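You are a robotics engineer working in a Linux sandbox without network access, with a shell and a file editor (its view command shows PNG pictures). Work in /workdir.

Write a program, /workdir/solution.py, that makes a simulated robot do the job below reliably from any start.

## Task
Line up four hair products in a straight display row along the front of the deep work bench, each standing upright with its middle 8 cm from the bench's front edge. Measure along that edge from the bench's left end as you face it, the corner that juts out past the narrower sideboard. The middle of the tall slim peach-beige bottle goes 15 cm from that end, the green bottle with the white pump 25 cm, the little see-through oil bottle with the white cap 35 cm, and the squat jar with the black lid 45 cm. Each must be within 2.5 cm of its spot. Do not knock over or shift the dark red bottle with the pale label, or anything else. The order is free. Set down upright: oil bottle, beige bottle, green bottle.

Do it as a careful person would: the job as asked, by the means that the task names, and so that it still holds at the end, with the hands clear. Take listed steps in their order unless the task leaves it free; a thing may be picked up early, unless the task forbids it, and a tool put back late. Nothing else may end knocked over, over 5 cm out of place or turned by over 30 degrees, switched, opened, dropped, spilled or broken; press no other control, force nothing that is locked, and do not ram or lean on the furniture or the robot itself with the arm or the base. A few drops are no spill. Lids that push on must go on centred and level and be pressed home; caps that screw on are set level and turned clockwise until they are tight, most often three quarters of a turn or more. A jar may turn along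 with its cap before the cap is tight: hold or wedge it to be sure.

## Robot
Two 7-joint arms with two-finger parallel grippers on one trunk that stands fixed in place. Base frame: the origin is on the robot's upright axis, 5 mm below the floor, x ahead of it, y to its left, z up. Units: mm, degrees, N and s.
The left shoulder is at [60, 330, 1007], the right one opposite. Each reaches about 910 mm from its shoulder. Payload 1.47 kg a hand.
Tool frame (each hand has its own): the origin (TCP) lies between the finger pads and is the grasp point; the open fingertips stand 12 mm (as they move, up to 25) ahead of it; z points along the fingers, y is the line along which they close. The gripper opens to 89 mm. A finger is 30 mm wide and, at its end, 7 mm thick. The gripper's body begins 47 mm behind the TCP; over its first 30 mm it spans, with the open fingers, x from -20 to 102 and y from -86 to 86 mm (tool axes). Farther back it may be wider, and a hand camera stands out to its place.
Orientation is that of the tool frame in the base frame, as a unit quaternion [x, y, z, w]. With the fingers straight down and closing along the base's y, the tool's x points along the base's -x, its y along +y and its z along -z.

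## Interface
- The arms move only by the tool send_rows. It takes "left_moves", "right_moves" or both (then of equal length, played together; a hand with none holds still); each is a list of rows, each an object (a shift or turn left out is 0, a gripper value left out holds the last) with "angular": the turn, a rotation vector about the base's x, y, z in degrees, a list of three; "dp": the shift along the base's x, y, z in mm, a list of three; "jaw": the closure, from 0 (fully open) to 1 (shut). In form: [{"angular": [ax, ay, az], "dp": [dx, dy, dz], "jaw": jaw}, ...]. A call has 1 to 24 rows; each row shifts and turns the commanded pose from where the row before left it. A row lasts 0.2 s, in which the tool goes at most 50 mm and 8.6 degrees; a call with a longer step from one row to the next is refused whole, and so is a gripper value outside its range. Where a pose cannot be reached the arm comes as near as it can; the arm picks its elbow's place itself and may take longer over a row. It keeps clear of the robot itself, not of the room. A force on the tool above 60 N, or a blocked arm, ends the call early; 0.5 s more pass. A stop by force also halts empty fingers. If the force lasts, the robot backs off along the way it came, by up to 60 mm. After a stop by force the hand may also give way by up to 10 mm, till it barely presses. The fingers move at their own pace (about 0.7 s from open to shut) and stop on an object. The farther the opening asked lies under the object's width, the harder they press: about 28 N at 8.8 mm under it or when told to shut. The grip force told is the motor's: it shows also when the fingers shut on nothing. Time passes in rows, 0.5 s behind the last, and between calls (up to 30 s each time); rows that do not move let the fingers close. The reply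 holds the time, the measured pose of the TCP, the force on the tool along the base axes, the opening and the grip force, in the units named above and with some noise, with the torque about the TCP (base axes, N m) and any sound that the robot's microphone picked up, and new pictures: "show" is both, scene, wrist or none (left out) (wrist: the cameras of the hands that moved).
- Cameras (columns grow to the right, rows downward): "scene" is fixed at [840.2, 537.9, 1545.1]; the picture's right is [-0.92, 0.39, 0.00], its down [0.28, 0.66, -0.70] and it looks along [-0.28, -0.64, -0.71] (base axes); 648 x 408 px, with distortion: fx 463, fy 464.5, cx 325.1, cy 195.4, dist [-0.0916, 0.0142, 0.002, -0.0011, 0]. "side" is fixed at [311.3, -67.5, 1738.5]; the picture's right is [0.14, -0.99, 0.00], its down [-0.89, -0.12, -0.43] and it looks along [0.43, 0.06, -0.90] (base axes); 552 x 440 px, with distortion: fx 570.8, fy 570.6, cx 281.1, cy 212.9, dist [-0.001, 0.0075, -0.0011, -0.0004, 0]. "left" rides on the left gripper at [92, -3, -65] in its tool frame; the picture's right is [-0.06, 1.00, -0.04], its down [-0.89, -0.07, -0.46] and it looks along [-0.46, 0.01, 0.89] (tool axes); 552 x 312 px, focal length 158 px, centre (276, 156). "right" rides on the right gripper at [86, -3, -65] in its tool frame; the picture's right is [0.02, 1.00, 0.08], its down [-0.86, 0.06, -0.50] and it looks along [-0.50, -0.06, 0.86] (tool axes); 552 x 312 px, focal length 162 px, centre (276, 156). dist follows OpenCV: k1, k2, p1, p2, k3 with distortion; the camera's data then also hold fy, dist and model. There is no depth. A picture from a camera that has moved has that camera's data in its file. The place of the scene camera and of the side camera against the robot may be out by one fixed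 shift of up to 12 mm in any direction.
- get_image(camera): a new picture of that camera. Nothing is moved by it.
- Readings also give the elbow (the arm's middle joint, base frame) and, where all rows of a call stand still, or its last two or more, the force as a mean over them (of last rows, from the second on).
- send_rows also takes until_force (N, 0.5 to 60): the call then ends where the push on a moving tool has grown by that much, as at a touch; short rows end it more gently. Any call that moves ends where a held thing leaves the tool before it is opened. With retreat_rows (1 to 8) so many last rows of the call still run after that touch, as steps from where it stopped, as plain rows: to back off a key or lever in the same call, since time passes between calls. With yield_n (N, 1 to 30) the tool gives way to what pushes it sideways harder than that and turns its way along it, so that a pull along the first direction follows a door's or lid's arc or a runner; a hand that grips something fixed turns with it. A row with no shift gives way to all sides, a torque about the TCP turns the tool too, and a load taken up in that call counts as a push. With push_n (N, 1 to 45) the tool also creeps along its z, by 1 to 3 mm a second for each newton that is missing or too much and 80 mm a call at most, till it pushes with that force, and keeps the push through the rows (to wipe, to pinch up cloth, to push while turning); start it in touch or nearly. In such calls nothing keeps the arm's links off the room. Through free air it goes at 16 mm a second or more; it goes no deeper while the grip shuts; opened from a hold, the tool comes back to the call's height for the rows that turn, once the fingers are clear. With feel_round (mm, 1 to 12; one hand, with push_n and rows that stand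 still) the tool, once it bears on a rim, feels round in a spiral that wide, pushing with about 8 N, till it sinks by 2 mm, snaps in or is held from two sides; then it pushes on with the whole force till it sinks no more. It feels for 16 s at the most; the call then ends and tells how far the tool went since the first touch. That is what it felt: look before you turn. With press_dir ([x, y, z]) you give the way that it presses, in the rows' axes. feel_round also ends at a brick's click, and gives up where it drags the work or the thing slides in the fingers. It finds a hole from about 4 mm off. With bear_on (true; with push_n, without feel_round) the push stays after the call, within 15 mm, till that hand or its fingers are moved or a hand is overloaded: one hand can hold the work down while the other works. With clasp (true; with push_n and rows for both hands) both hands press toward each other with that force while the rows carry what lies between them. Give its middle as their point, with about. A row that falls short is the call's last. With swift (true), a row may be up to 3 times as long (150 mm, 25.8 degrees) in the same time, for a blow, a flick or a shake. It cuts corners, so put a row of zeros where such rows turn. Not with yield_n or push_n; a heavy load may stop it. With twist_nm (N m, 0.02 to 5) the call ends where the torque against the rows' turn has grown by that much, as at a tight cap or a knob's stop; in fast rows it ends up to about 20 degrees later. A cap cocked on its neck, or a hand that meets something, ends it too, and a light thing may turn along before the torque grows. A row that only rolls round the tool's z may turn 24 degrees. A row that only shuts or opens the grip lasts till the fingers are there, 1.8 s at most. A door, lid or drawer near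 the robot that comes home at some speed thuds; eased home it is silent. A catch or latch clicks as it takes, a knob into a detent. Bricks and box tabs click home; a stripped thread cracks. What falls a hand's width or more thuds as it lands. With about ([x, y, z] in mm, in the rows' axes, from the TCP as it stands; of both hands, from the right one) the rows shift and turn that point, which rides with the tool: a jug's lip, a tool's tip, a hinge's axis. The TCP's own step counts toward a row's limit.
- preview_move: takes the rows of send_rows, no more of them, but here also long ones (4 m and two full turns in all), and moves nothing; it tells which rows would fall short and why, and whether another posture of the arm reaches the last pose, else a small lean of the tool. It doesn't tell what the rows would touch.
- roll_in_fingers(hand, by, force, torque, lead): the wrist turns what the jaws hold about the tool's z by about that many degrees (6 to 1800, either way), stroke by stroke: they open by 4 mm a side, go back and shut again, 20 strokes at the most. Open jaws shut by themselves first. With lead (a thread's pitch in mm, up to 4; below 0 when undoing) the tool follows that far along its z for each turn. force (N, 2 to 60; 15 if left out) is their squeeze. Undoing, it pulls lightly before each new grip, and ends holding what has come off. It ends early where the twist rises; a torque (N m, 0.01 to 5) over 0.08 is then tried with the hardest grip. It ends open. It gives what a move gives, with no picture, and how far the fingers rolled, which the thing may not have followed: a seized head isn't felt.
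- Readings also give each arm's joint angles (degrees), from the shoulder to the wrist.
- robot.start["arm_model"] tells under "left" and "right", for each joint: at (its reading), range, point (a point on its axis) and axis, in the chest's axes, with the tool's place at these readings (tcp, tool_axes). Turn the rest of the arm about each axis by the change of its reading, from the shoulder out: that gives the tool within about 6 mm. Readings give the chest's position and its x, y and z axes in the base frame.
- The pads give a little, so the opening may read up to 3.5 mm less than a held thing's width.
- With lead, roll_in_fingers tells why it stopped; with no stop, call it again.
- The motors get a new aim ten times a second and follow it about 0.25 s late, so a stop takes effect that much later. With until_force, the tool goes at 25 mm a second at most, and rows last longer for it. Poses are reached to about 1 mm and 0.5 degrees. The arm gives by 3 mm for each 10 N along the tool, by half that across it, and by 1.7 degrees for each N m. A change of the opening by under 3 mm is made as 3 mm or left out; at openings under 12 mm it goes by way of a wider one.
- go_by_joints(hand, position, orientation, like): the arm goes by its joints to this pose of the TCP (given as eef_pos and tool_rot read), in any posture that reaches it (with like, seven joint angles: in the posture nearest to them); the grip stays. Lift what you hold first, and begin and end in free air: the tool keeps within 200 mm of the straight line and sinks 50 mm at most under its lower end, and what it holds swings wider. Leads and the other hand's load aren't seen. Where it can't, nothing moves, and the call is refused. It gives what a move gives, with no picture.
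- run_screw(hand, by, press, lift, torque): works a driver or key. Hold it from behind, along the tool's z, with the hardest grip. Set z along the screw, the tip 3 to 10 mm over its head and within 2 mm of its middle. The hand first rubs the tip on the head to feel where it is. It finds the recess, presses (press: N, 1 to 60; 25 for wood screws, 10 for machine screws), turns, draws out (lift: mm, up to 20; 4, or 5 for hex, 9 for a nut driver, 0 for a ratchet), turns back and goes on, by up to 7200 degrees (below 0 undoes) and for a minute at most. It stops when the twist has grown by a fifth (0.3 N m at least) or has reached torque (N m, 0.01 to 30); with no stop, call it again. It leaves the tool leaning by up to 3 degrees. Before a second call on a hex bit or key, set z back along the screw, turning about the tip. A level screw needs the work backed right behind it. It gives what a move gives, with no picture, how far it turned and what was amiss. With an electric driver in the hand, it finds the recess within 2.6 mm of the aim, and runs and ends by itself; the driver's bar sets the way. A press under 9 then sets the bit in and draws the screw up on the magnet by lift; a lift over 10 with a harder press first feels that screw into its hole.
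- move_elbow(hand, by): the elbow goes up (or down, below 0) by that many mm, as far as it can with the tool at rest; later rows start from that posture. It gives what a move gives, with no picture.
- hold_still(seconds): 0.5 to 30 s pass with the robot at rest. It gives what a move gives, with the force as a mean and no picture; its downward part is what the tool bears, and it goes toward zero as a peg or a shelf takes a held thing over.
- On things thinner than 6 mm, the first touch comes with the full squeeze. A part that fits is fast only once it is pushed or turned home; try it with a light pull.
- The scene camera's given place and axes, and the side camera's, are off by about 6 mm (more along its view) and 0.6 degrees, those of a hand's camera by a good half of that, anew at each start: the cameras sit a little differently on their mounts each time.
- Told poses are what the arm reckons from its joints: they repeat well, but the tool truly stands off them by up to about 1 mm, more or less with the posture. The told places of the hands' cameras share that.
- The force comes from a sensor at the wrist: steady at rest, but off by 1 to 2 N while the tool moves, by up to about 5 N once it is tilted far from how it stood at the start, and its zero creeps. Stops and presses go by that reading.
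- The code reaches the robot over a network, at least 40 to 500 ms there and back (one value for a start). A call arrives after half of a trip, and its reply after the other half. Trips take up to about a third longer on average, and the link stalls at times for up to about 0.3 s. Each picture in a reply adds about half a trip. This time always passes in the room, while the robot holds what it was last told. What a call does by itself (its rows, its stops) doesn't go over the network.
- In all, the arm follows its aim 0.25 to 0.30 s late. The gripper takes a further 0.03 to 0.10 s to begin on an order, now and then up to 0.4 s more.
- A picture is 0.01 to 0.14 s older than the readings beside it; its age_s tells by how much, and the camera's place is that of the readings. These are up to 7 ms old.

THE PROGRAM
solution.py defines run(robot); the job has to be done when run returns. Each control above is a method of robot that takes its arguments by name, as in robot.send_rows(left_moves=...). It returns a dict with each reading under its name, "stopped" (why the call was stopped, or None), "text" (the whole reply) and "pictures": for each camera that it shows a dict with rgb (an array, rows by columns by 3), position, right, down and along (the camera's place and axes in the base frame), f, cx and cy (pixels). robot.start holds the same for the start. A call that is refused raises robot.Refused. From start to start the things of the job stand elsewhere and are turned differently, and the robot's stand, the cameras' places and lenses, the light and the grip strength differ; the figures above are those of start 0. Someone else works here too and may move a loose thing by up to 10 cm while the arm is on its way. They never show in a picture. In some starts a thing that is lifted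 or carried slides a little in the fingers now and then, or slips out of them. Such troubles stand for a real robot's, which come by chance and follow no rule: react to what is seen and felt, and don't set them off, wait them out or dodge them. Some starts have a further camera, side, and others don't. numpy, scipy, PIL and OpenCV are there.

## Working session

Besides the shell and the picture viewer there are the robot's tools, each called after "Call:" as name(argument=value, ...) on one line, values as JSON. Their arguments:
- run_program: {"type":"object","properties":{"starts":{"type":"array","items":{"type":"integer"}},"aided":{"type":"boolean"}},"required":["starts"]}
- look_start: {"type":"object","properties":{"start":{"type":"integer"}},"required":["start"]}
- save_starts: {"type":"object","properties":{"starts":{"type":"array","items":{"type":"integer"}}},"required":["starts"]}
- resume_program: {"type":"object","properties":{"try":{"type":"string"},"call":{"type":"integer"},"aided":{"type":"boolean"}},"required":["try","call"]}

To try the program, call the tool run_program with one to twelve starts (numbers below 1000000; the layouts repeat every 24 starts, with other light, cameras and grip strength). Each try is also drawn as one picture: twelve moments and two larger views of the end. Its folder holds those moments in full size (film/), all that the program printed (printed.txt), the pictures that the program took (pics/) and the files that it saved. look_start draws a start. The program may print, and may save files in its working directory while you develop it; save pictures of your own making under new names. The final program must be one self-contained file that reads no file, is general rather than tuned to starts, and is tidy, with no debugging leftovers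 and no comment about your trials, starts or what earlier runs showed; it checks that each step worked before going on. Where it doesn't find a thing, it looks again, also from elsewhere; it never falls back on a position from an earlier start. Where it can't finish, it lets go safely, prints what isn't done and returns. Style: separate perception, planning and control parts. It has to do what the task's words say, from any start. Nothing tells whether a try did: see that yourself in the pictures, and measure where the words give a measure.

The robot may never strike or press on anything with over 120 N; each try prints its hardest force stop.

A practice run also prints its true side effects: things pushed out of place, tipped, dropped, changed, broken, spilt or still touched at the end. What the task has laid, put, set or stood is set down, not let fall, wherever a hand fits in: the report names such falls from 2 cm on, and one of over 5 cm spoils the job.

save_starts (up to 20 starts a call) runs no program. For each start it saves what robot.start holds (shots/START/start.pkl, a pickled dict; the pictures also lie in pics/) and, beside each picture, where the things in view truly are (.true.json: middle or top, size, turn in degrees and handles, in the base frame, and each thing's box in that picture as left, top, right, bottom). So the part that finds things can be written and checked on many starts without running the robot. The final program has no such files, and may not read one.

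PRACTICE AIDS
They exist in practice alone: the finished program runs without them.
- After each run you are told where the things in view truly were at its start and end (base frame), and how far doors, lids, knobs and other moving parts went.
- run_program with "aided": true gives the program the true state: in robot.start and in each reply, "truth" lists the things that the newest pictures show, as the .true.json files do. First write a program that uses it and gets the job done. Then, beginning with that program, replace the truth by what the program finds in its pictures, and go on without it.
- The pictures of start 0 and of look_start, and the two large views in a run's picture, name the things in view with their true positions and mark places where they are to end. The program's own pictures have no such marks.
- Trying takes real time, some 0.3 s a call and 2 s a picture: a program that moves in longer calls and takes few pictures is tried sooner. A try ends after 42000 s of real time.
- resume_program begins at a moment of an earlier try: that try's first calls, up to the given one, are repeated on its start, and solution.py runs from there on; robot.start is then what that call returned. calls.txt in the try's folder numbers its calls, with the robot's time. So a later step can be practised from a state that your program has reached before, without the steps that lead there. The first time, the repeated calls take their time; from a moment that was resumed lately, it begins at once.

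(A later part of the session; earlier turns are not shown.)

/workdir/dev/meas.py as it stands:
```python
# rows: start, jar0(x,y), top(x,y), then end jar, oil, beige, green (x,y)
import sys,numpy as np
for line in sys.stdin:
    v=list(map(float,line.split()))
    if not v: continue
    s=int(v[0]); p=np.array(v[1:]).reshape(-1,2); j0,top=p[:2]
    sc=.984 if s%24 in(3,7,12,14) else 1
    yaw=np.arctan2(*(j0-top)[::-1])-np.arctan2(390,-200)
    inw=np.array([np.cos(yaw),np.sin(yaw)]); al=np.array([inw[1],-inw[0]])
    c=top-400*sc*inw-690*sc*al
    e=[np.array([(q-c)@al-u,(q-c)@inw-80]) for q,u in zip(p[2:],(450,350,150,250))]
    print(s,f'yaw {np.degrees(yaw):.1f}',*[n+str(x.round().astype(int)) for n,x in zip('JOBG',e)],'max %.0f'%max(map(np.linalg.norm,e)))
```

View /workdir/runs/020_start651840/film.png

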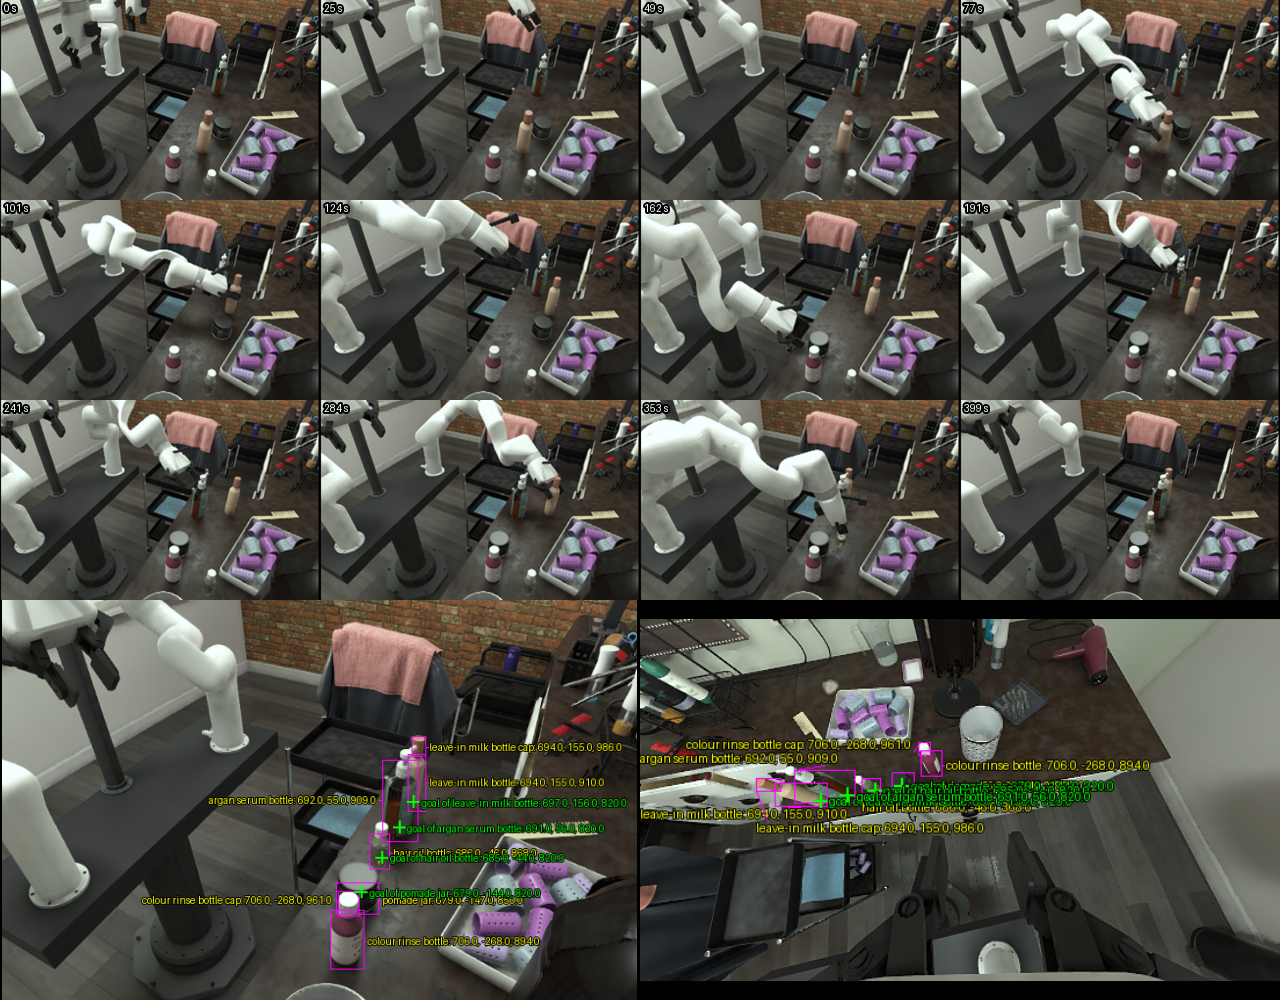

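Call:
run_program(starts=[440545,527716,508613,345294,909585,369445,639639,374536,445121,948259,198620,616269])

```text
start 440545: the program ran to its end; ended at 264 s after 147 calls; force stops 0; side effects: none; picture: runs/021_start440545/film.png
truly, at the start (base frame, mm): pomade jar middle [763.0, 70.0, 835.0], turned 0.0 degrees; work bench top top [960.0, -322.0, 805.0], turned 0.0 degrees; hair oil bottle middle [693.0, -155.0, 853.0], turned 126.0 degrees; leave-in milk bottle middle [681.0, 153.0, 895.0], turned 170.0 degrees; argan serum bottle middle [772.0, 173.0, 894.0], turned -12.0 degrees; colour rinse bottle middle [632.0, -299.0, 879.0], turned -125.0 degrees; leave-in milk bottle cap middle [681.0, 153.0, 971.0], turned 170.0 degrees; colour rinse bottle cap middle [632.0, -299.0, 946.0], turned -125.0 degrees; argan serum pump middle [770.0, 167.0, 1003.0], slid to -0.0 (shut 0.0, open 13.0); hair oil bottle cap middle [693.0, -155.0, 896.0], turned 126.0 degrees
truly, at the end (base frame, mm): pomade jar middle [641.0, -76.0, 835.0], turned -25.0 degrees; work bench top top [960.0, -322.0, 805.0], turned 0.0 degrees; hair oil bottle middle [642.0, 24.0, 853.0], turned 126.0 degrees; leave-in milk bottle middle [643.0, 225.0, 895.0], turned 176.0 degrees; argan serum bottle middle [643.0, 124.0, 894.0], turned -18.0 degrees; colour rinse bottle middle [632.0, -299.0, 879.0], turned -125.0 degrees; colour rinse bottle cap middle [632.0, -299.0, 946.0], turned -125.0 degrees; leave-in milk bottle cap middle [643.0, 225.0, 971.0], turned 176.0 degrees; argan serum pump middle [641.0, 118.0, 1003.0], slid to -0.0 (shut 0.0, open 13.0)
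truly, parts that move: argan serum pump slides from 0 (shut) to 13 (open) mm: -0 at the start, -0 to -0 on the way, -0 at the end; tenth roller clip jaw turns from 0 (shut) to 30 (open) degrees: -0 at the start, -0 to -0 on the way, -0 at the end; wig turns from 0 (shut) to 360 (open) degrees: -0 at the start, -0 to -0 on the way, -0 at the end
Done: the beige bottle stands 4 mm from its spot.
Done: the green bottle stands 3 mm from its spot.
Done: the oil bottle stands 4 mm from its spot.
Done: the jar stands 3 mm from its spot.

start 527716: the program ran to its end; ended at 340 s after 187 calls; force stops 0; side effects: none; picture: runs/021_start527716/film.png
truly, at the start (base frame, mm): pomade jar middle [763.0, 10.0, 847.0], turned -5.0 degrees; work bench top top [930.0, -395.0, 817.0], turned -5.0 degrees; hair oil bottle middle [694.0, -283.0, 865.0], turned 36.0 degrees; leave-in milk bottle middle [725.0, -133.0, 907.0], turned -137.0 degrees; argan serum bottle middle [739.0, 169.0, 906.0], turned 23.0 degrees; colour rinse bottle middle [607.0, -370.0, 891.0], turned -112.0 degrees; colour rinse bottle cap middle [607.0, -370.0, 957.0], turned -112.0 degrees; argan serum pump middle [741.0, 163.0, 1015.0], slid to -0.0 (shut 0.0, open 13.0); leave-in milk bottle cap middle [725.0, -133.0, 982.0], turned -137.0 degrees; hair oil bottle cap middle [694.0, -283.0, 907.0], turned 36.0 degrees; pomade jar lid middle [763.0, 10.0, 873.0], turned -5.0 degrees
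truly, at the end (base frame, mm): pomade jar middle [634.0, -129.0, 847.0], turned -11.0 degrees; work bench top top [930.0, -395.0, 817.0], turned -5.0 degrees; hair oil bottle middle [643.0, -31.0, 865.0], turned 72.0 degrees; leave-in milk bottle middle [658.0, 171.0, 907.0], turned -120.0 degrees; argan serum bottle middle [651.0, 71.0, 906.0], turned 17.0 degrees; colour rinse bottle middle [607.0, -370.0, 891.0], turned -112.0 degrees; colour rinse bottle cap middle [607.0, -370.0, 957.0], turned -112.0 degrees; leave-in milk bottle cap middle [658.0, 171.0, 982.0], turned -120.0 degrees; argan serum pump middle [653.0, 65.0, 1015.0], slid to -0.0 (shut 0.0, open 13.0)
truly, parts that move: argan serum pump slides from 0 (shut) to 13 (open) mm: -0 at the start, -0 to -0 on the way, -0 at the end; wig turns from 0 (shut) to 360 (open) degrees: -0 at the start, -0 to -0 on the way, -0 at the end; fourth sectioning clip jaw turns from 0 (shut) to 27 (open) degrees: -0 at the start, -0 to -0 on the way, -0 at the end; bench first drawer slides from 0 (shut) to 370 (open) mm: 0 at the start, 0 to 0 on the way, 0 at the end
Done: the beige bottle stands 2 mm from its spot.
Done: the green bottle stands 3 mm from its spot.
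Done: the oil bottle stands 2 mm from its spot.
Done: the jar stands 3 mm from its spot.

start 508613: the program ran to its end; ended at 388 s after 185 calls; force stops 0; side effects: none; picture: runs/021_start508613/film.png
truly, at the start (base frame, mm): pomade jar middle [769.0, 3.0, 842.0], turned -2.0 degrees; work bench top top [957.0, -393.0, 812.0], turned -2.0 degrees; hair oil bottle middle [907.0, -267.0, 860.0], turned 83.0 degrees; leave-in milk bottle middle [664.0, 14.0, 902.0], turned -5.0 degrees; argan serum bottle middle [608.0, 250.0, 901.0], turned 42.0 degrees; colour rinse bottle middle [654.0, -310.0, 886.0], turned 65.0 degrees; argan serum pump middle [612.0, 245.0, 1010.0], slid to -0.0 (shut 0.0, open 13.0); leave-in milk bottle cap middle [664.0, 14.0, 977.0], turned -5.0 degrees; colour rinse bottle cap middle [654.0, -310.0, 952.0], turned 65.0 degrees
truly, at the end (base frame, mm): pomade jar middle [646.0, -144.0, 842.0], turned -26.0 degrees; work bench top top [957.0, -393.0, 812.0], turned -2.0 degrees; hair oil bottle middle [651.0, -44.0, 860.0], turned 132.0 degrees; leave-in milk bottle middle [657.0, 156.0, 902.0], turned 18.0 degrees; argan serum bottle middle [653.0, 57.0, 901.0], turned 30.0 degrees; colour rinse bottle middle [654.0, -310.0, 886.0], turned 65.0 degrees; colour rinse bottle cap middle [654.0, -310.0, 952.0], turned 65.0 degrees; leave-in milk bottle cap middle [657.0, 156.0, 977.0], turned 18.0 degrees
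truly, parts that move: argan serum pump slides from 0 (shut) to 13 (open) mm: -0 at the start, -0 to -0 on the way, -0 at the end; wig turns from 0 (shut) to 360 (open) degrees: -0 at the start, -0 to -0 on the way, -0 at the end; bench first drawer slides from 0 (shut) to 370 (open) mm: 0 at the start, 0 to 0 on the way, 0 at the end
Done: the beige bottle stands 2 mm from its spot.
Done: the green bottle stands 2 mm from its spot.
Done: the oil bottle stands 2 mm from its spot.
Done: the jar stands 1 mm from its spot.

start 345294: the program ran to its end; ended at 353 s after 189 calls; force stops 0; side effects: none; picture: runs/021_start345294/film.png
truly, at the start (base frame, mm): pomade jar middle [771.0, 12.0, 835.0], turned -5.0 degrees; work bench top top [935.0, -395.0, 805.0], turned -5.0 degrees; hair oil bottle middle [746.0, -348.0, 853.0], turned -5.0 degrees; leave-in milk bottle middle [745.0, -90.0, 895.0], turned 127.0 degrees; argan serum bottle middle [835.0, 246.0, 894.0], turned -121.0 degrees; colour rinse bottle middle [635.0, -210.0, 879.0], turned -155.0 degrees; colour rinse bottle cap middle [635.0, -210.0, 946.0], turned -155.0 degrees; leave-in milk bottle cap middle [745.0, -90.0, 971.0], turned 127.0 degrees; hair oil bottle cap middle [746.0, -348.0, 896.0], turned -5.0 degrees; pomade jar lid middle [771.0, 12.0, 861.0], turned -5.0 degrees; argan serum pump middle [830.0, 249.0, 1003.0], slid to -0.0 (shut 0.0, open 13.0)
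truly, at the end (base frame, mm): pomade jar middle [638.0, -128.0, 835.0], turned -29.0 degrees; work bench top top [935.0, -395.0, 805.0], turned -5.0 degrees; hair oil bottle middle [645.0, -29.0, 853.0], turned 37.0 degrees; leave-in milk bottle middle [665.0, 171.0, 895.0], turned 169.0 degrees; argan serum bottle middle [656.0, 70.0, 894.0], turned -133.0 degrees; colour rinse bottle middle [635.0, -210.0, 879.0], turned -155.0 degrees; colour rinse bottle cap middle [635.0, -210.0, 946.0], turned -155.0 degrees; leave-in milk bottle cap middle [665.0, 171.0, 971.0], turned 169.0 degrees; argan serum pump middle [652.0, 74.0, 1003.0], slid to -0.0 (shut 0.0, open 13.0)
truly, parts that move: argan serum pump slides from 0 (shut) to 13 (open) mm: -0 at the start, -0 to -0 on the way, -0 at the end; wig turns from 0 (shut) to 360 (open) degrees: -0 at the start, -0 to -0 on the way, -0 at the end; bench first drawer slides from 0 (shut) to 370 (open) mm: 0 at the start, 0 to 0 on the way, 0 at the end
Done: the beige bottle stands 1 mm from its spot.
Done: the green bottle stands 2 mm from its spot.
Done: the oil bottle stands 3 mm from its spot.
Done: the jar stands 1 mm from its spot.

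start 909585: the program ran to its end; ended at 380 s after 213 calls; force stops 0; side effects: none; picture: runs/021_start909585/film.png
truly, at the start (base frame, mm): pomade jar middle [755.0, -47.0, 852.0], turned -4.0 degrees; work bench top top [925.0, -451.0, 822.0], turned -4.0 degrees; hair oil bottle middle [759.0, -321.0, 870.0], turned 147.0 degrees; leave-in milk bottle middle [624.0, 12.0, 912.0], turned 146.0 degrees; argan serum bottle middle [816.0, 212.0, 911.0], turned -92.0 degrees; colour rinse bottle middle [656.0, -296.0, 896.0], turned 179.0 degrees; colour rinse bottle cap middle [656.0, -296.0, 962.0], turned 179.0 degrees; leave-in milk bottle cap middle [624.0, 12.0, 987.0], turned 146.0 degrees; patterned tin middle [600.0, -502.0, 894.0], turned 129.0 degrees; hair oil bottle cap middle [759.0, -321.0, 912.0], turned 147.0 degrees; pomade jar lid middle [755.0, -47.0, 878.0], turned -4.0 degrees; left nape hair section middle [860.0, -426.0, 1093.0], its own corners [[856.0, -453.0, 1204.0], [877.0, -405.0, 1204.0], [870.0, -401.0, 981.0], [851.0, -449.0, 981.0]], 8% lying open; centre crown hair section middle [855.0, -455.0, 1125.0], its own corners [[890.0, -480.0, 1245.0], [893.0, -437.0, 1245.0], [851.0, -433.0, 991.0], [848.0, -477.0, 991.0]], 19% lying open
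truly, at the end (base frame, mm): pomade jar middle [627.0, -189.0, 852.0], turned -10.0 degrees; work bench top top [925.0, -451.0, 822.0], turned -4.0 degrees; hair oil bottle middle [631.0, -91.0, 870.0], turned 152.0 degrees; leave-in milk bottle middle [656.0, 108.0, 912.0], turned 172.0 degrees; argan serum bottle middle [643.0, 10.0, 911.0], turned -110.0 degrees; colour rinse bottle middle [656.0, -296.0, 896.0], turned 179.0 degrees; colour rinse bottle cap middle [656.0, -296.0, 962.0], turned 179.0 degrees; leave-in milk bottle cap middle [656.0, 108.0, 987.0], turned 172.0 degrees
truly, parts that move: argan serum pump slides from 0 (shut) to 13 (open) mm: -0 at the start, -0 to -0 on the way, -0 at the end; wig turns from 0 (shut) to 360 (open) degrees: -0 at the start, -0 to -0 on the way, -0 at the end; fourth sectioning clip jaw turns from 0 (shut) to 27 (open) degrees: -0 at the start, -0 to -0 on the way, -0 at the end
The beige bottle has slid in the fingers; taking it anew.
The beige bottle has slid in the fingers; taking it anew.
The beige bottle has slid in the fingers; taking it anew.
The beige bottle has slid in the fingers; taking it anew.
Done: the beige bottle stands 6 mm from its spot.
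Done: the green bottle stands 2 mm from its spot.
Done: the oil bottle stands 2 mm from its spot.
Done: the jar stands 3 mm from its spot.

start 369445: the program ran to its end; ended at 262 s after 151 calls; force stops 0; side effects: none; picture: runs/021_start369445/film.png
truly, at the start (base frame, mm): pomade jar middle [600.0, -461.0, 854.0], turned -39.0 degrees; work bench top top [510.0, -890.0, 824.0], turned -39.0 degrees; hair oil bottle middle [376.0, -661.0, 872.0], turned 70.0 degrees; leave-in milk bottle middle [700.0, -369.0, 914.0], turned 73.0 degrees; argan serum bottle middle [759.0, -268.0, 913.0], turned -8.0 degrees; colour rinse bottle middle [322.0, -602.0, 898.0], turned -31.0 degrees; colour rinse bottle cap middle [322.0, -602.0, 964.0], turned -31.0 degrees; hair oil bottle cap middle [376.0, -661.0, 914.0], turned 70.0 degrees; pomade jar lid middle [600.0, -461.0, 880.0], turned -39.0 degrees; small hair roller middle [560.0, -638.0, 846.0], turned 50.0 degrees; medium hair roller middle [609.0, -608.0, 850.0], turned -113.0 degrees; leave-in milk bottle cap middle [700.0, -369.0, 989.0], turned 73.0 degrees; left nape hair section middle [471.0, -832.0, 1096.0], its own corners [[452.0, -852.0, 1207.0], [496.0, -825.0, 1207.0], [493.0, -817.0, 983.0], [450.0, -846.0, 983.0]], 8% lying open; large hair roller middle [663.0, -567.0, 853.0], turned -25.0 degrees; left back hair section middle [529.0, -821.0, 1096.0], its own corners [[502.0, -824.0, 1207.0], [553.0, -832.0, 1207.0], [555.0, -825.0, 983.0], [504.0, -818.0, 983.0]], 7% lying open; left crown hair section middle [526.0, -824.0, 1126.0], its own corners [[499.0, -857.0, 1248.0], [543.0, -863.0, 1248.0], [549.0, -821.0, 993.0], [506.0, -816.0, 993.0]], 20% lying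 open
truly, at the end (base frame, mm): pomade jar middle [411.0, -506.0, 854.0], turned -9.0 degrees; work bench top top [510.0, -890.0, 824.0], turned -39.0 degrees; hair oil bottle middle [473.0, -427.0, 872.0], turned 63.0 degrees; leave-in milk bottle middle [602.0, -273.0, 914.0], turned 79.0 degrees; argan serum bottle middle [540.0, -349.0, 913.0], turned -44.0 degrees; colour rinse bottle middle [322.0, -602.0, 898.0], turned -31.0 degrees; argan serum pump middle [536.0, -354.0, 1022.0], slid to -0.0 (shut 0.0, open 13.0); leave-in milk bottle cap middle [602.0, -273.0, 989.0], turned 79.0 degrees; hair oil bottle cap middle [473.0, -427.0, 914.0], turned 63.0 degrees; colour rinse bottle cap middle [322.0, -602.0, 964.0], turned -31.0 degrees; pomade jar lid middle [411.0, -506.0, 880.0], turned -9.0 degrees
truly, parts that move: argan serum pump slides from 0 (shut) to 13 (open) mm: -0 at the start, -0 to -0 on the way, -0 at the end; tenth roller clip jaw turns from 0 (shut) to 30 (open) degrees: -0 at the start, -0 to -0 on the way, -0 at the end; wig turns from 0 (shut) to 360 (open) degrees: -0 at the start, -0 to -0 on the way, -0 at the end; bench first drawer slides from 0 (shut) to 370 (open) mm: 0 at the start, 0 to 0 on the way, 0 at the end; thirteenth roller clip jaw turns from 0 (shut) to 30 (open) degrees: -0 at the start, -0 to -0 on the way, -0 at the end
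Done: the beige bottle stands 2 mm from its spot.
Done: the green bottle stands 1 mm from its spot.
Done: the oil bottle stands 4 mm from its spot.
Done: the jar stands 2 mm from its spot.

start 639639: the program ran to its end; ended at 301 s after 169 calls; force stops 0; side effects: none; picture: runs/021_start639639/film.png
truly, at the start (base frame, mm): pomade jar middle [764.0, 59.0, 850.0], turned 4.0 degrees; work bench top top [993.0, -314.0, 820.0], turned 4.0 degrees; hair oil bottle middle [686.0, -332.0, 868.0], turned -149.0 degrees; leave-in milk bottle middle [800.0, -31.0, 910.0], turned -5.0 degrees; argan serum bottle middle [733.0, 158.0, 909.0], turned 41.0 degrees; colour rinse bottle middle [684.0, -222.0, 894.0], turned 55.0 degrees; colour rinse bottle cap middle [684.0, -222.0, 960.0], turned 55.0 degrees; argan serum pump middle [737.0, 154.0, 1018.0], slid to -0.0 (shut 0.0, open 13.0); hair oil bottle cap middle [686.0, -332.0, 910.0], turned -149.0 degrees
truly, at the end (base frame, mm): pomade jar middle [657.0, -103.0, 850.0], turned -25.0 degrees; work bench top top [993.0, -314.0, 820.0], turned 4.0 degrees; hair oil bottle middle [649.0, -5.0, 868.0], turned -113.0 degrees; leave-in milk bottle middle [639.0, 197.0, 910.0], turned 1.0 degrees; argan serum bottle middle [643.0, 97.0, 909.0], turned 17.0 degrees; colour rinse bottle middle [684.0, -222.0, 894.0], turned 55.0 degrees; leave-in milk bottle cap middle [639.0, 197.0, 985.0], turned 1.0 degrees; argan serum pump middle [645.0, 91.0, 1018.0], slid to -0.0 (shut 0.0, open 13.0); colour rinse bottle cap middle [684.0, -222.0, 960.0], turned 55.0 degrees
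truly, parts that move: argan serum pump slides from 0 (shut) to 13 (open) mm: -0 at the start, -0 to -0 on the way, -0 at the end; wig turns from 0 (shut) to 360 (open) degrees: -0 at the start, -0 to -0 on the way, -0 at the end; bench first drawer slides from 0 (shut) to 370 (open) mm: 0 at the start, 0 to 0 on the way, 0 at the end
Done: the beige bottle stands 3 mm from its spot.
Done: the green bottle stands 1 mm from its spot.
Done: the oil bottle stands 4 mm from its spot.
Done: the jar stands 1 mm from its spot.

start 374536: the program ran to its end; ended at 482 s after 226 calls; force stops 0; side effects: none; picture: runs/021_start374536/film.png
truly, at the start (base frame, mm): pomade jar middle [795.0, 18.0, 850.0], turned -1.0 degrees; work bench top top [985.0, -377.0, 820.0], turned -1.0 degrees; hair oil bottle middle [750.0, -328.0, 868.0], turned -33.0 degrees; leave-in milk bottle middle [811.0, -180.0, 910.0], turned -121.0 degrees; argan serum bottle middle [763.0, 197.0, 909.0], turned -81.0 degrees; colour rinse bottle middle [614.0, -221.0, 894.0], turned -94.0 degrees; colour rinse bottle cap middle [614.0, -221.0, 961.0], turned -94.0 degrees; argan serum pump middle [757.0, 196.0, 1018.0], slid to -0.0 (shut 0.0, open 13.0)
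truly, at the end (base frame, mm): pomade jar middle [674.0, -131.0, 850.0], turned -14.0 degrees; work bench top top [985.0, -377.0, 820.0], turned -1.0 degrees; hair oil bottle middle [677.0, -30.0, 868.0], turned -10.0 degrees; leave-in milk bottle middle [682.0, 171.0, 910.0], turned -114.0 degrees; argan serum bottle middle [681.0, 70.0, 909.0], turned -87.0 degrees; colour rinse bottle middle [614.0, -221.0, 894.0], turned -94.0 degrees; colour rinse bottle cap middle [614.0, -221.0, 961.0], turned -94.0 degrees; leave-in milk bottle cap middle [682.0, 171.0, 986.0], turned -114.0 degrees
truly, parts that move: argan serum pump slides from 0 (shut) to 13 (open) mm: -0 at the start, -0 to -0 on the way, -0 at the end; wig turns from 0 (shut) to 360 (open) degrees: -0 at the start, -0 to -0 on the way, -0 at the end; bench first drawer slides from 0 (shut) to 370 (open) mm: 0 at the start, 0 to 0 on the way, 0 at the end
Done: the beige bottle stands 1 mm from its spot.
Done: the green bottle stands 3 mm from its spot.
Done: the oil bottle stands 3 mm from its spot.
Done: the jar stands 2 mm from its spot.

start 445121: the program ran to its end; ended at 311 s after 174 calls; force stops 0; side effects: none; picture: runs/021_start445121/film.png
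truly, at the start (base frame, mm): pomade jar middle [755.0, 70.0, 855.0], turned 0.0 degrees; work bench top top [956.0, -320.0, 825.0], turned 0.0 degrees; hair oil bottle middle [763.0, -353.0, 873.0], turned 113.0 degrees; leave-in milk bottle middle [752.0, -101.0, 915.0], turned 96.0 degrees; argan serum bottle middle [786.0, 176.0, 914.0], turned 150.0 degrees; colour rinse bottle middle [630.0, -253.0, 899.0], turned -101.0 degrees; colour rinse bottle cap middle [630.0, -253.0, 965.0], turned -101.0 degrees; leave-in milk bottle cap middle [752.0, -101.0, 990.0], turned 96.0 degrees
truly, at the end (base frame, mm): pomade jar middle [632.0, -82.0, 855.0], turned -3.0 degrees; work bench top top [956.0, -320.0, 825.0], turned 0.0 degrees; hair oil bottle middle [634.0, 18.0, 873.0], turned 160.0 degrees; leave-in milk bottle middle [635.0, 219.0, 915.0], turned 114.0 degrees; argan serum bottle middle [635.0, 119.0, 914.0], turned 142.0 degrees; colour rinse bottle middle [630.0, -253.0, 899.0], turned -101.0 degrees; leave-in milk bottle cap middle [635.0, 219.0, 990.0], turned 114.0 degrees; colour rinse bottle cap middle [630.0, -253.0, 965.0], turned -101.0 degrees; argan serum pump middle [639.0, 124.0, 1023.0], slid to -0.0 (shut 0.0, open 13.0)
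truly, parts that move: argan serum pump slides from 0 (shut) to 13 (open) mm: -0 at the start, -0 to -0 on the way, -0 at the end; thirteenth roller clip jaw turns from 0 (shut) to 30 (open) degrees: -0 at the start, -0 to -0 on the way, -0 at the end; wig turns from 0 (shut) to 360 (open) degrees: -0 at the start, -0 to -0 on the way, -0 at the end; tenth roller clip jaw turns from 0 (shut) to 30 (open) degrees: -0 at the start, -0 to -0 on the way, -0 at the end; seventh roller clip jaw turns from 0 (shut) to 30 (open) degrees: -0 at the start, -0 to -0 on the way, -0 at the end
The green bottle has slid in the fingers; taking it anew.
Done: the beige bottle stands 1 mm from its spot.
Done: the green bottle stands 0 mm from its spot.
Done: the oil bottle stands 2 mm from its spot.
Done: the jar stands 5 mm from its spot.

start 948259: the program ran to its end; ended at 327 s after 178 calls; force stops 0; side effects: none; picture: runs/021_start948259/film.png
truly, at the start (base frame, mm): pomade jar middle [789.0, 5.0, 854.0], turned -5.0 degrees; work bench top top [951.0, -402.0, 824.0], turned -5.0 degrees; hair oil bottle middle [792.0, -271.0, 872.0], turned 168.0 degrees; leave-in milk bottle middle [737.0, -104.0, 914.0], turned 50.0 degrees; argan serum bottle middle [848.0, 229.0, 913.0], turned 43.0 degrees; colour rinse bottle middle [638.0, -276.0, 898.0], turned -55.0 degrees; colour rinse bottle cap middle [638.0, -276.0, 965.0], turned -55.0 degrees; leave-in milk bottle cap middle [737.0, -104.0, 990.0], turned 50.0 degrees; argan serum pump middle [852.0, 224.0, 1022.0], slid to -0.0 (shut 0.0, open 13.0)
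truly, at the end (base frame, mm): pomade jar middle [659.0, -137.0, 854.0], turned -9.0 degrees; work bench top top [951.0, -402.0, 824.0], turned -5.0 degrees; hair oil bottle middle [665.0, -38.0, 872.0], turned -174.0 degrees; leave-in milk bottle middle [687.0, 163.0, 914.0], turned 68.0 degrees; argan serum bottle middle [679.0, 63.0, 913.0], turned 37.0 degrees; colour rinse bottle middle [638.0, -276.0, 898.0], turned -55.0 degrees; colour rinse bottle cap middle [638.0, -276.0, 965.0], turned -55.0 degrees; leave-in milk bottle cap middle [687.0, 163.0, 990.0], turned 68.0 degrees
truly, parts that move: argan serum pump slides from 0 (shut) to 13 (open) mm: -0 at the start, -0 to -0 on the way, -0 at the end; wig turns from 0 (shut) to 360 (open) degrees: -0 at the start, -0 to -0 on the way, -0 at the end
Done: the beige bottle stands 2 mm from its spot.
Done: the green bottle stands 3 mm from its spot.
Done: the oil bottle stands 2 mm from its spot.
Done: the jar stands 1 mm from its spot.

start 198620: the program ran to its end; ended at 418 s after 192 calls; force stops 0; side effects: none; picture: runs/021_start198620/film.png
truly, at the start (base frame, mm): pomade jar middle [837.0, 24.0, 855.0], turned -3.0 degrees; work bench top top [1017.0, -376.0, 825.0], turned -3.0 degrees; hair oil bottle middle [670.0, -345.0, 873.0], turned 140.0 degrees; leave-in milk bottle middle [798.0, -54.0, 915.0], turned 61.0 degrees; argan serum bottle middle [781.0, 255.0, 914.0], turned -118.0 degrees; colour rinse bottle middle [697.0, -231.0, 899.0], turned -146.0 degrees; colour rinse bottle cap middle [697.0, -231.0, 965.0], turned -146.0 degrees; hair oil bottle cap middle [670.0, -345.0, 915.0], turned 140.0 degrees; argan serum pump middle [776.0,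 258.0, 1023.0], slid to -0.0 (shut 0.0, open 13.0)
truly, at the end (base frame, mm): pomade jar middle [712.0, -123.0, 855.0], turned -15.0 degrees; work bench top top [1017.0, -376.0, 825.0], turned -3.0 degrees; hair oil bottle middle [717.0, -22.0, 873.0], turned 139.0 degrees; leave-in milk bottle middle [727.0, 177.0, 915.0], turned 127.0 degrees; argan serum bottle middle [722.0, 77.0, 914.0], turned -130.0 degrees; colour rinse bottle middle [697.0, -231.0, 899.0], turned -146.0 degrees; colour rinse bottle cap middle [697.0, -231.0, 965.0], turned -146.0 degrees
truly, parts that move: argan serum pump slides from 0 (shut) to 13 (open) mm: -0 at the start, -0 to -0 on the way, -0 at the end; wig turns from 0 (shut) to 360 (open) degrees: -0 at the start, -0 to -0 on the way, -0 at the end; bench first drawer slides from 0 (shut) to 370 (open) mm: 0 at the start, 0 to 0 on the way, 0 at the end
Done: the beige bottle stands 1 mm from its spot.
Done: the green bottle stands 1 mm from its spot.
Done: the oil bottle stands 2 mm from its spot.
Done: the jar stands 0 mm from its spot.

start 616269: the program ran to its end; ended at 364 s after 199 calls; force stops 0; side effects: none; picture: runs/021_start616269/film.png
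truly, at the start (base frame, mm): pomade jar middle [793.0, 56.0, 841.0], turned 0.0 degrees; work bench top top [990.0, -335.0, 811.0], turned 0.0 degrees; hair oil bottle middle [754.0, -335.0, 859.0], turned 9.0 degrees; leave-in milk bottle middle [787.0, -187.0, 901.0], turned -68.0 degrees; argan serum bottle middle [814.0, 322.0, 900.0], turned -128.0 degrees; colour rinse bottle middle [631.0, -405.0, 885.0], turned -156.0 degrees; colour rinse bottle cap middle [631.0, -405.0, 951.0], turned -156.0 degrees; leave-in milk bottle cap middle [787.0, -187.0, 976.0], turned -68.0 degrees; hair oil bottle cap middle [754.0, -335.0, 901.0], turned 9.0 degrees; argan serum pump middle [809.0, 326.0, 1009.0], slid to -0.0 (shut 0.0, open 13.0)
truly, at the end (base frame, mm): pomade jar middle [671.0, -96.0, 841.0], turned -3.0 degrees; work bench top top [990.0, -335.0, 811.0], turned 0.0 degrees; hair oil bottle middle [672.0, 4.0, 859.0], turned 49.0 degrees; leave-in milk bottle middle [676.0, 205.0, 901.0], turned -34.0 degrees; argan serum bottle middle [675.0, 105.0, 900.0], turned -146.0 degrees; colour rinse bottle middle [631.0, -405.0, 885.0], turned -156.0 degrees; colour rinse bottle cap middle [631.0, -405.0, 951.0], turned -156.0 degrees; leave-in milk bottle cap middle [676.0, 205.0, 976.0], turned -34.0 degrees; argan serum pump middle [672.0, 110.0, 1009.0], slid to -0.0 (shut 0.0, open 13.0)
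truly, parts that move: argan serum pump slides from 0 (shut) to 13 (open) mm: -0 at the start, -0 to -0 on the way, -0 at the end; wig turns from 0 (shut) to 360 (open) degrees: -0 at the start, -0 to -0 on the way, -0 at the end; tenth roller clip jaw turns from 0 (shut) to 30 (open) degrees: -0 at the start, -0 to -0 on the way, -0 at the end; seventh roller clip jaw turns from 0 (shut) to 30 (open) degrees: -0 at the start, -0 to -0 on the way, -0 at the end; thirteenth roller clip jaw turns from 0 (shut) to 30 (open) degrees: -0 at the start, -0 to -0 on the way, -0 at the end
The beige bottle has slid in the fingers; taking it anew.
Done: the beige bottle stands 2 mm from its spot.
Done: the green bottle stands 2 mm from its spot.
Done: the oil bottle stands 1 mm from its spot.
Done: the jar stands 2 mm from its spot.
```

```bash
cd /workdir && python dev/meas.py <<'E'
440545 763 70 960 -322 641 -76 642 24 643 225 643 124
527716 763 10 930 -395 634 -129 643 -31 658 171 651 71
508613 769 3 957 -393 646 -144 651 -44 657 156 653 57
345294 771 12 935 -395 638 -128 645 -29 665 171 656 70
909585 755 -47 925 -451 627 -189 631 -91 656 108 643 10
369445 600 -461 510 -890 411 -506 473 -427 602 -273 540 -349
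639639 764 59 993 -314 657 -103 649 -5 639 197 643 97
374536 795 18 985 -377 674 -131 677 -30 682 171 681 70
445121 755 70 956 -320 632 -82 634 18 635 219 635 119
948259 789 5 951 -402 659 -137 665 -38 687 163 679 63
198620 837 24 1017 -376 712 -123 717 -22 727 177 722 77
616269 793 56 990 -335 671 -96 672 4 676 205 675 105
E
cmp solution.py runs/021_start616269/solution.py && echo same; grep -n -i "truth\|pickle\|open(\|imwrite\|debug\|trial" solution.py; grep -l slid runs/02[01]_*/printed.txt | wc -l; cat runs/02[01]_*/printed.txt | grep -v "^Done" | sort | uniq -c
```

```text
440545 yaw -0.5 J[-3 -1] O[-3 -1] B[-4 -1] G[-3 -1] max 5
527716 yaw -4.7 J[-1  3] O[1 4] B[-2  2] G[-1  3] max 4
508613 yaw -1.8 J[1 2] O[1 3] B[0 3] G[0 2] max 4
345294 yaw -5.2 J[1 0] O[ 2 -2] B[1 0] G[2 0] max 3
909585 yaw -4.3 J[1 3] O[3 0] B[ 3 10] G[2 4] max 10
369445 yaw -39.0 J[4 1] O[3 0] B[3 3] G[1 3] max 4
639639 yaw 4.4 J[4 1] O[6 1] B[3 6] G[3 3] max 7
374536 yaw -1.5 J[2 3] O[1 3] B[0 3] G[1 5] max 5
445121 yaw 0.1 J[ 1 -4] O[ 1 -1] B[0 0] G[0 0] max 4
948259 yaw -5.4 J[4 4] O[5 1] B[3 4] G[3 5] max 6
198620 yaw -2.9 J[3 2] O[2 2] B[3 2] G[3 2] max 4
616269 yaw -0.4 J[ 3 -1] O[3 0] B[2 2] G[2 2] max 3
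same
8
      8 The beige bottle has slid in the fingers; taking it anew.
      5 The green bottle has slid in the fingers; taking it anew.
      2 The jar has slid in the fingers; taking it anew.
```

View /workdir/runs/021_start909585/film.png

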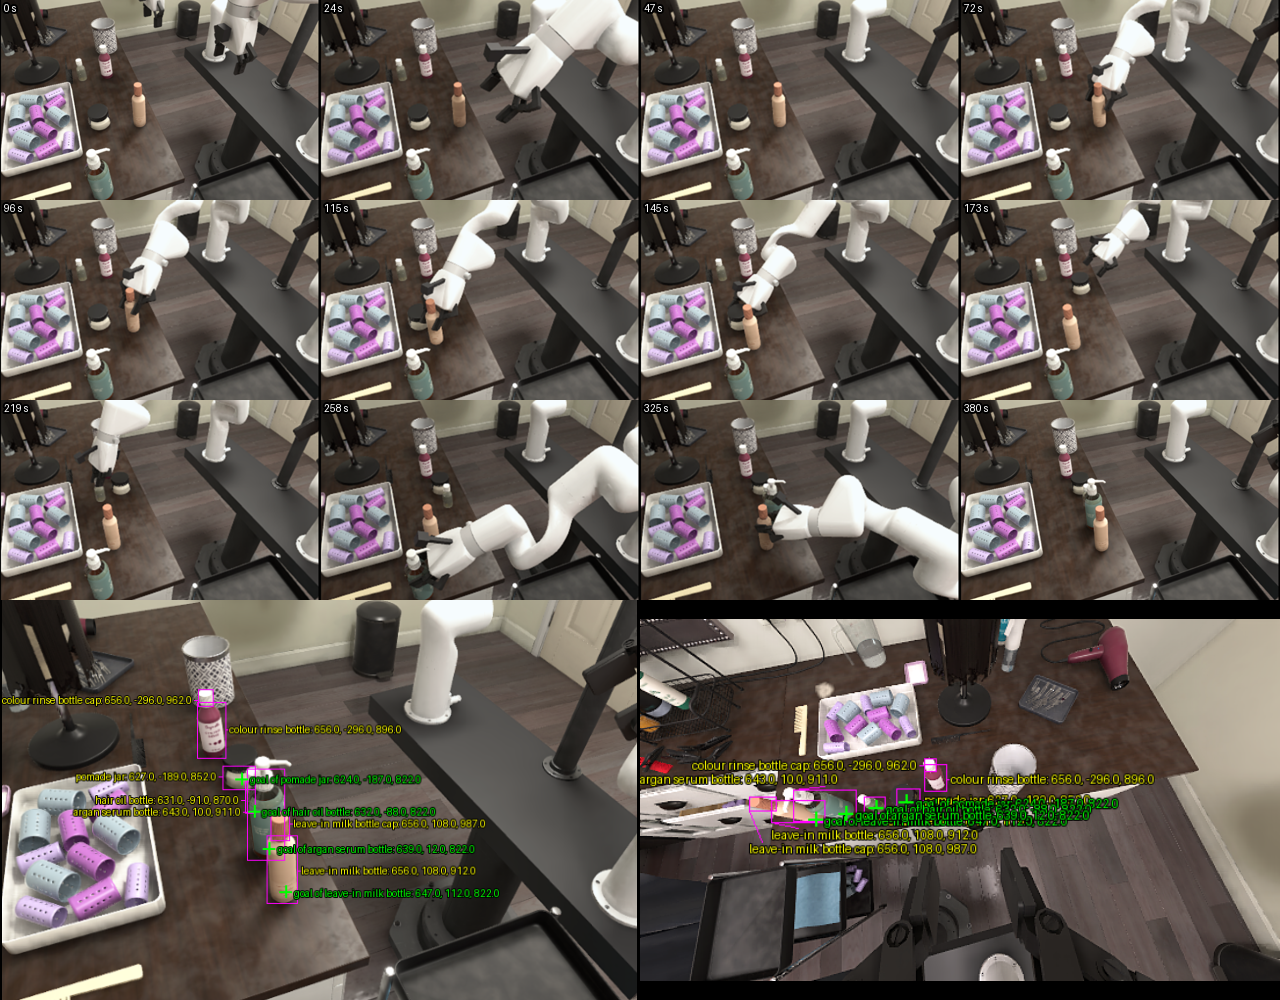

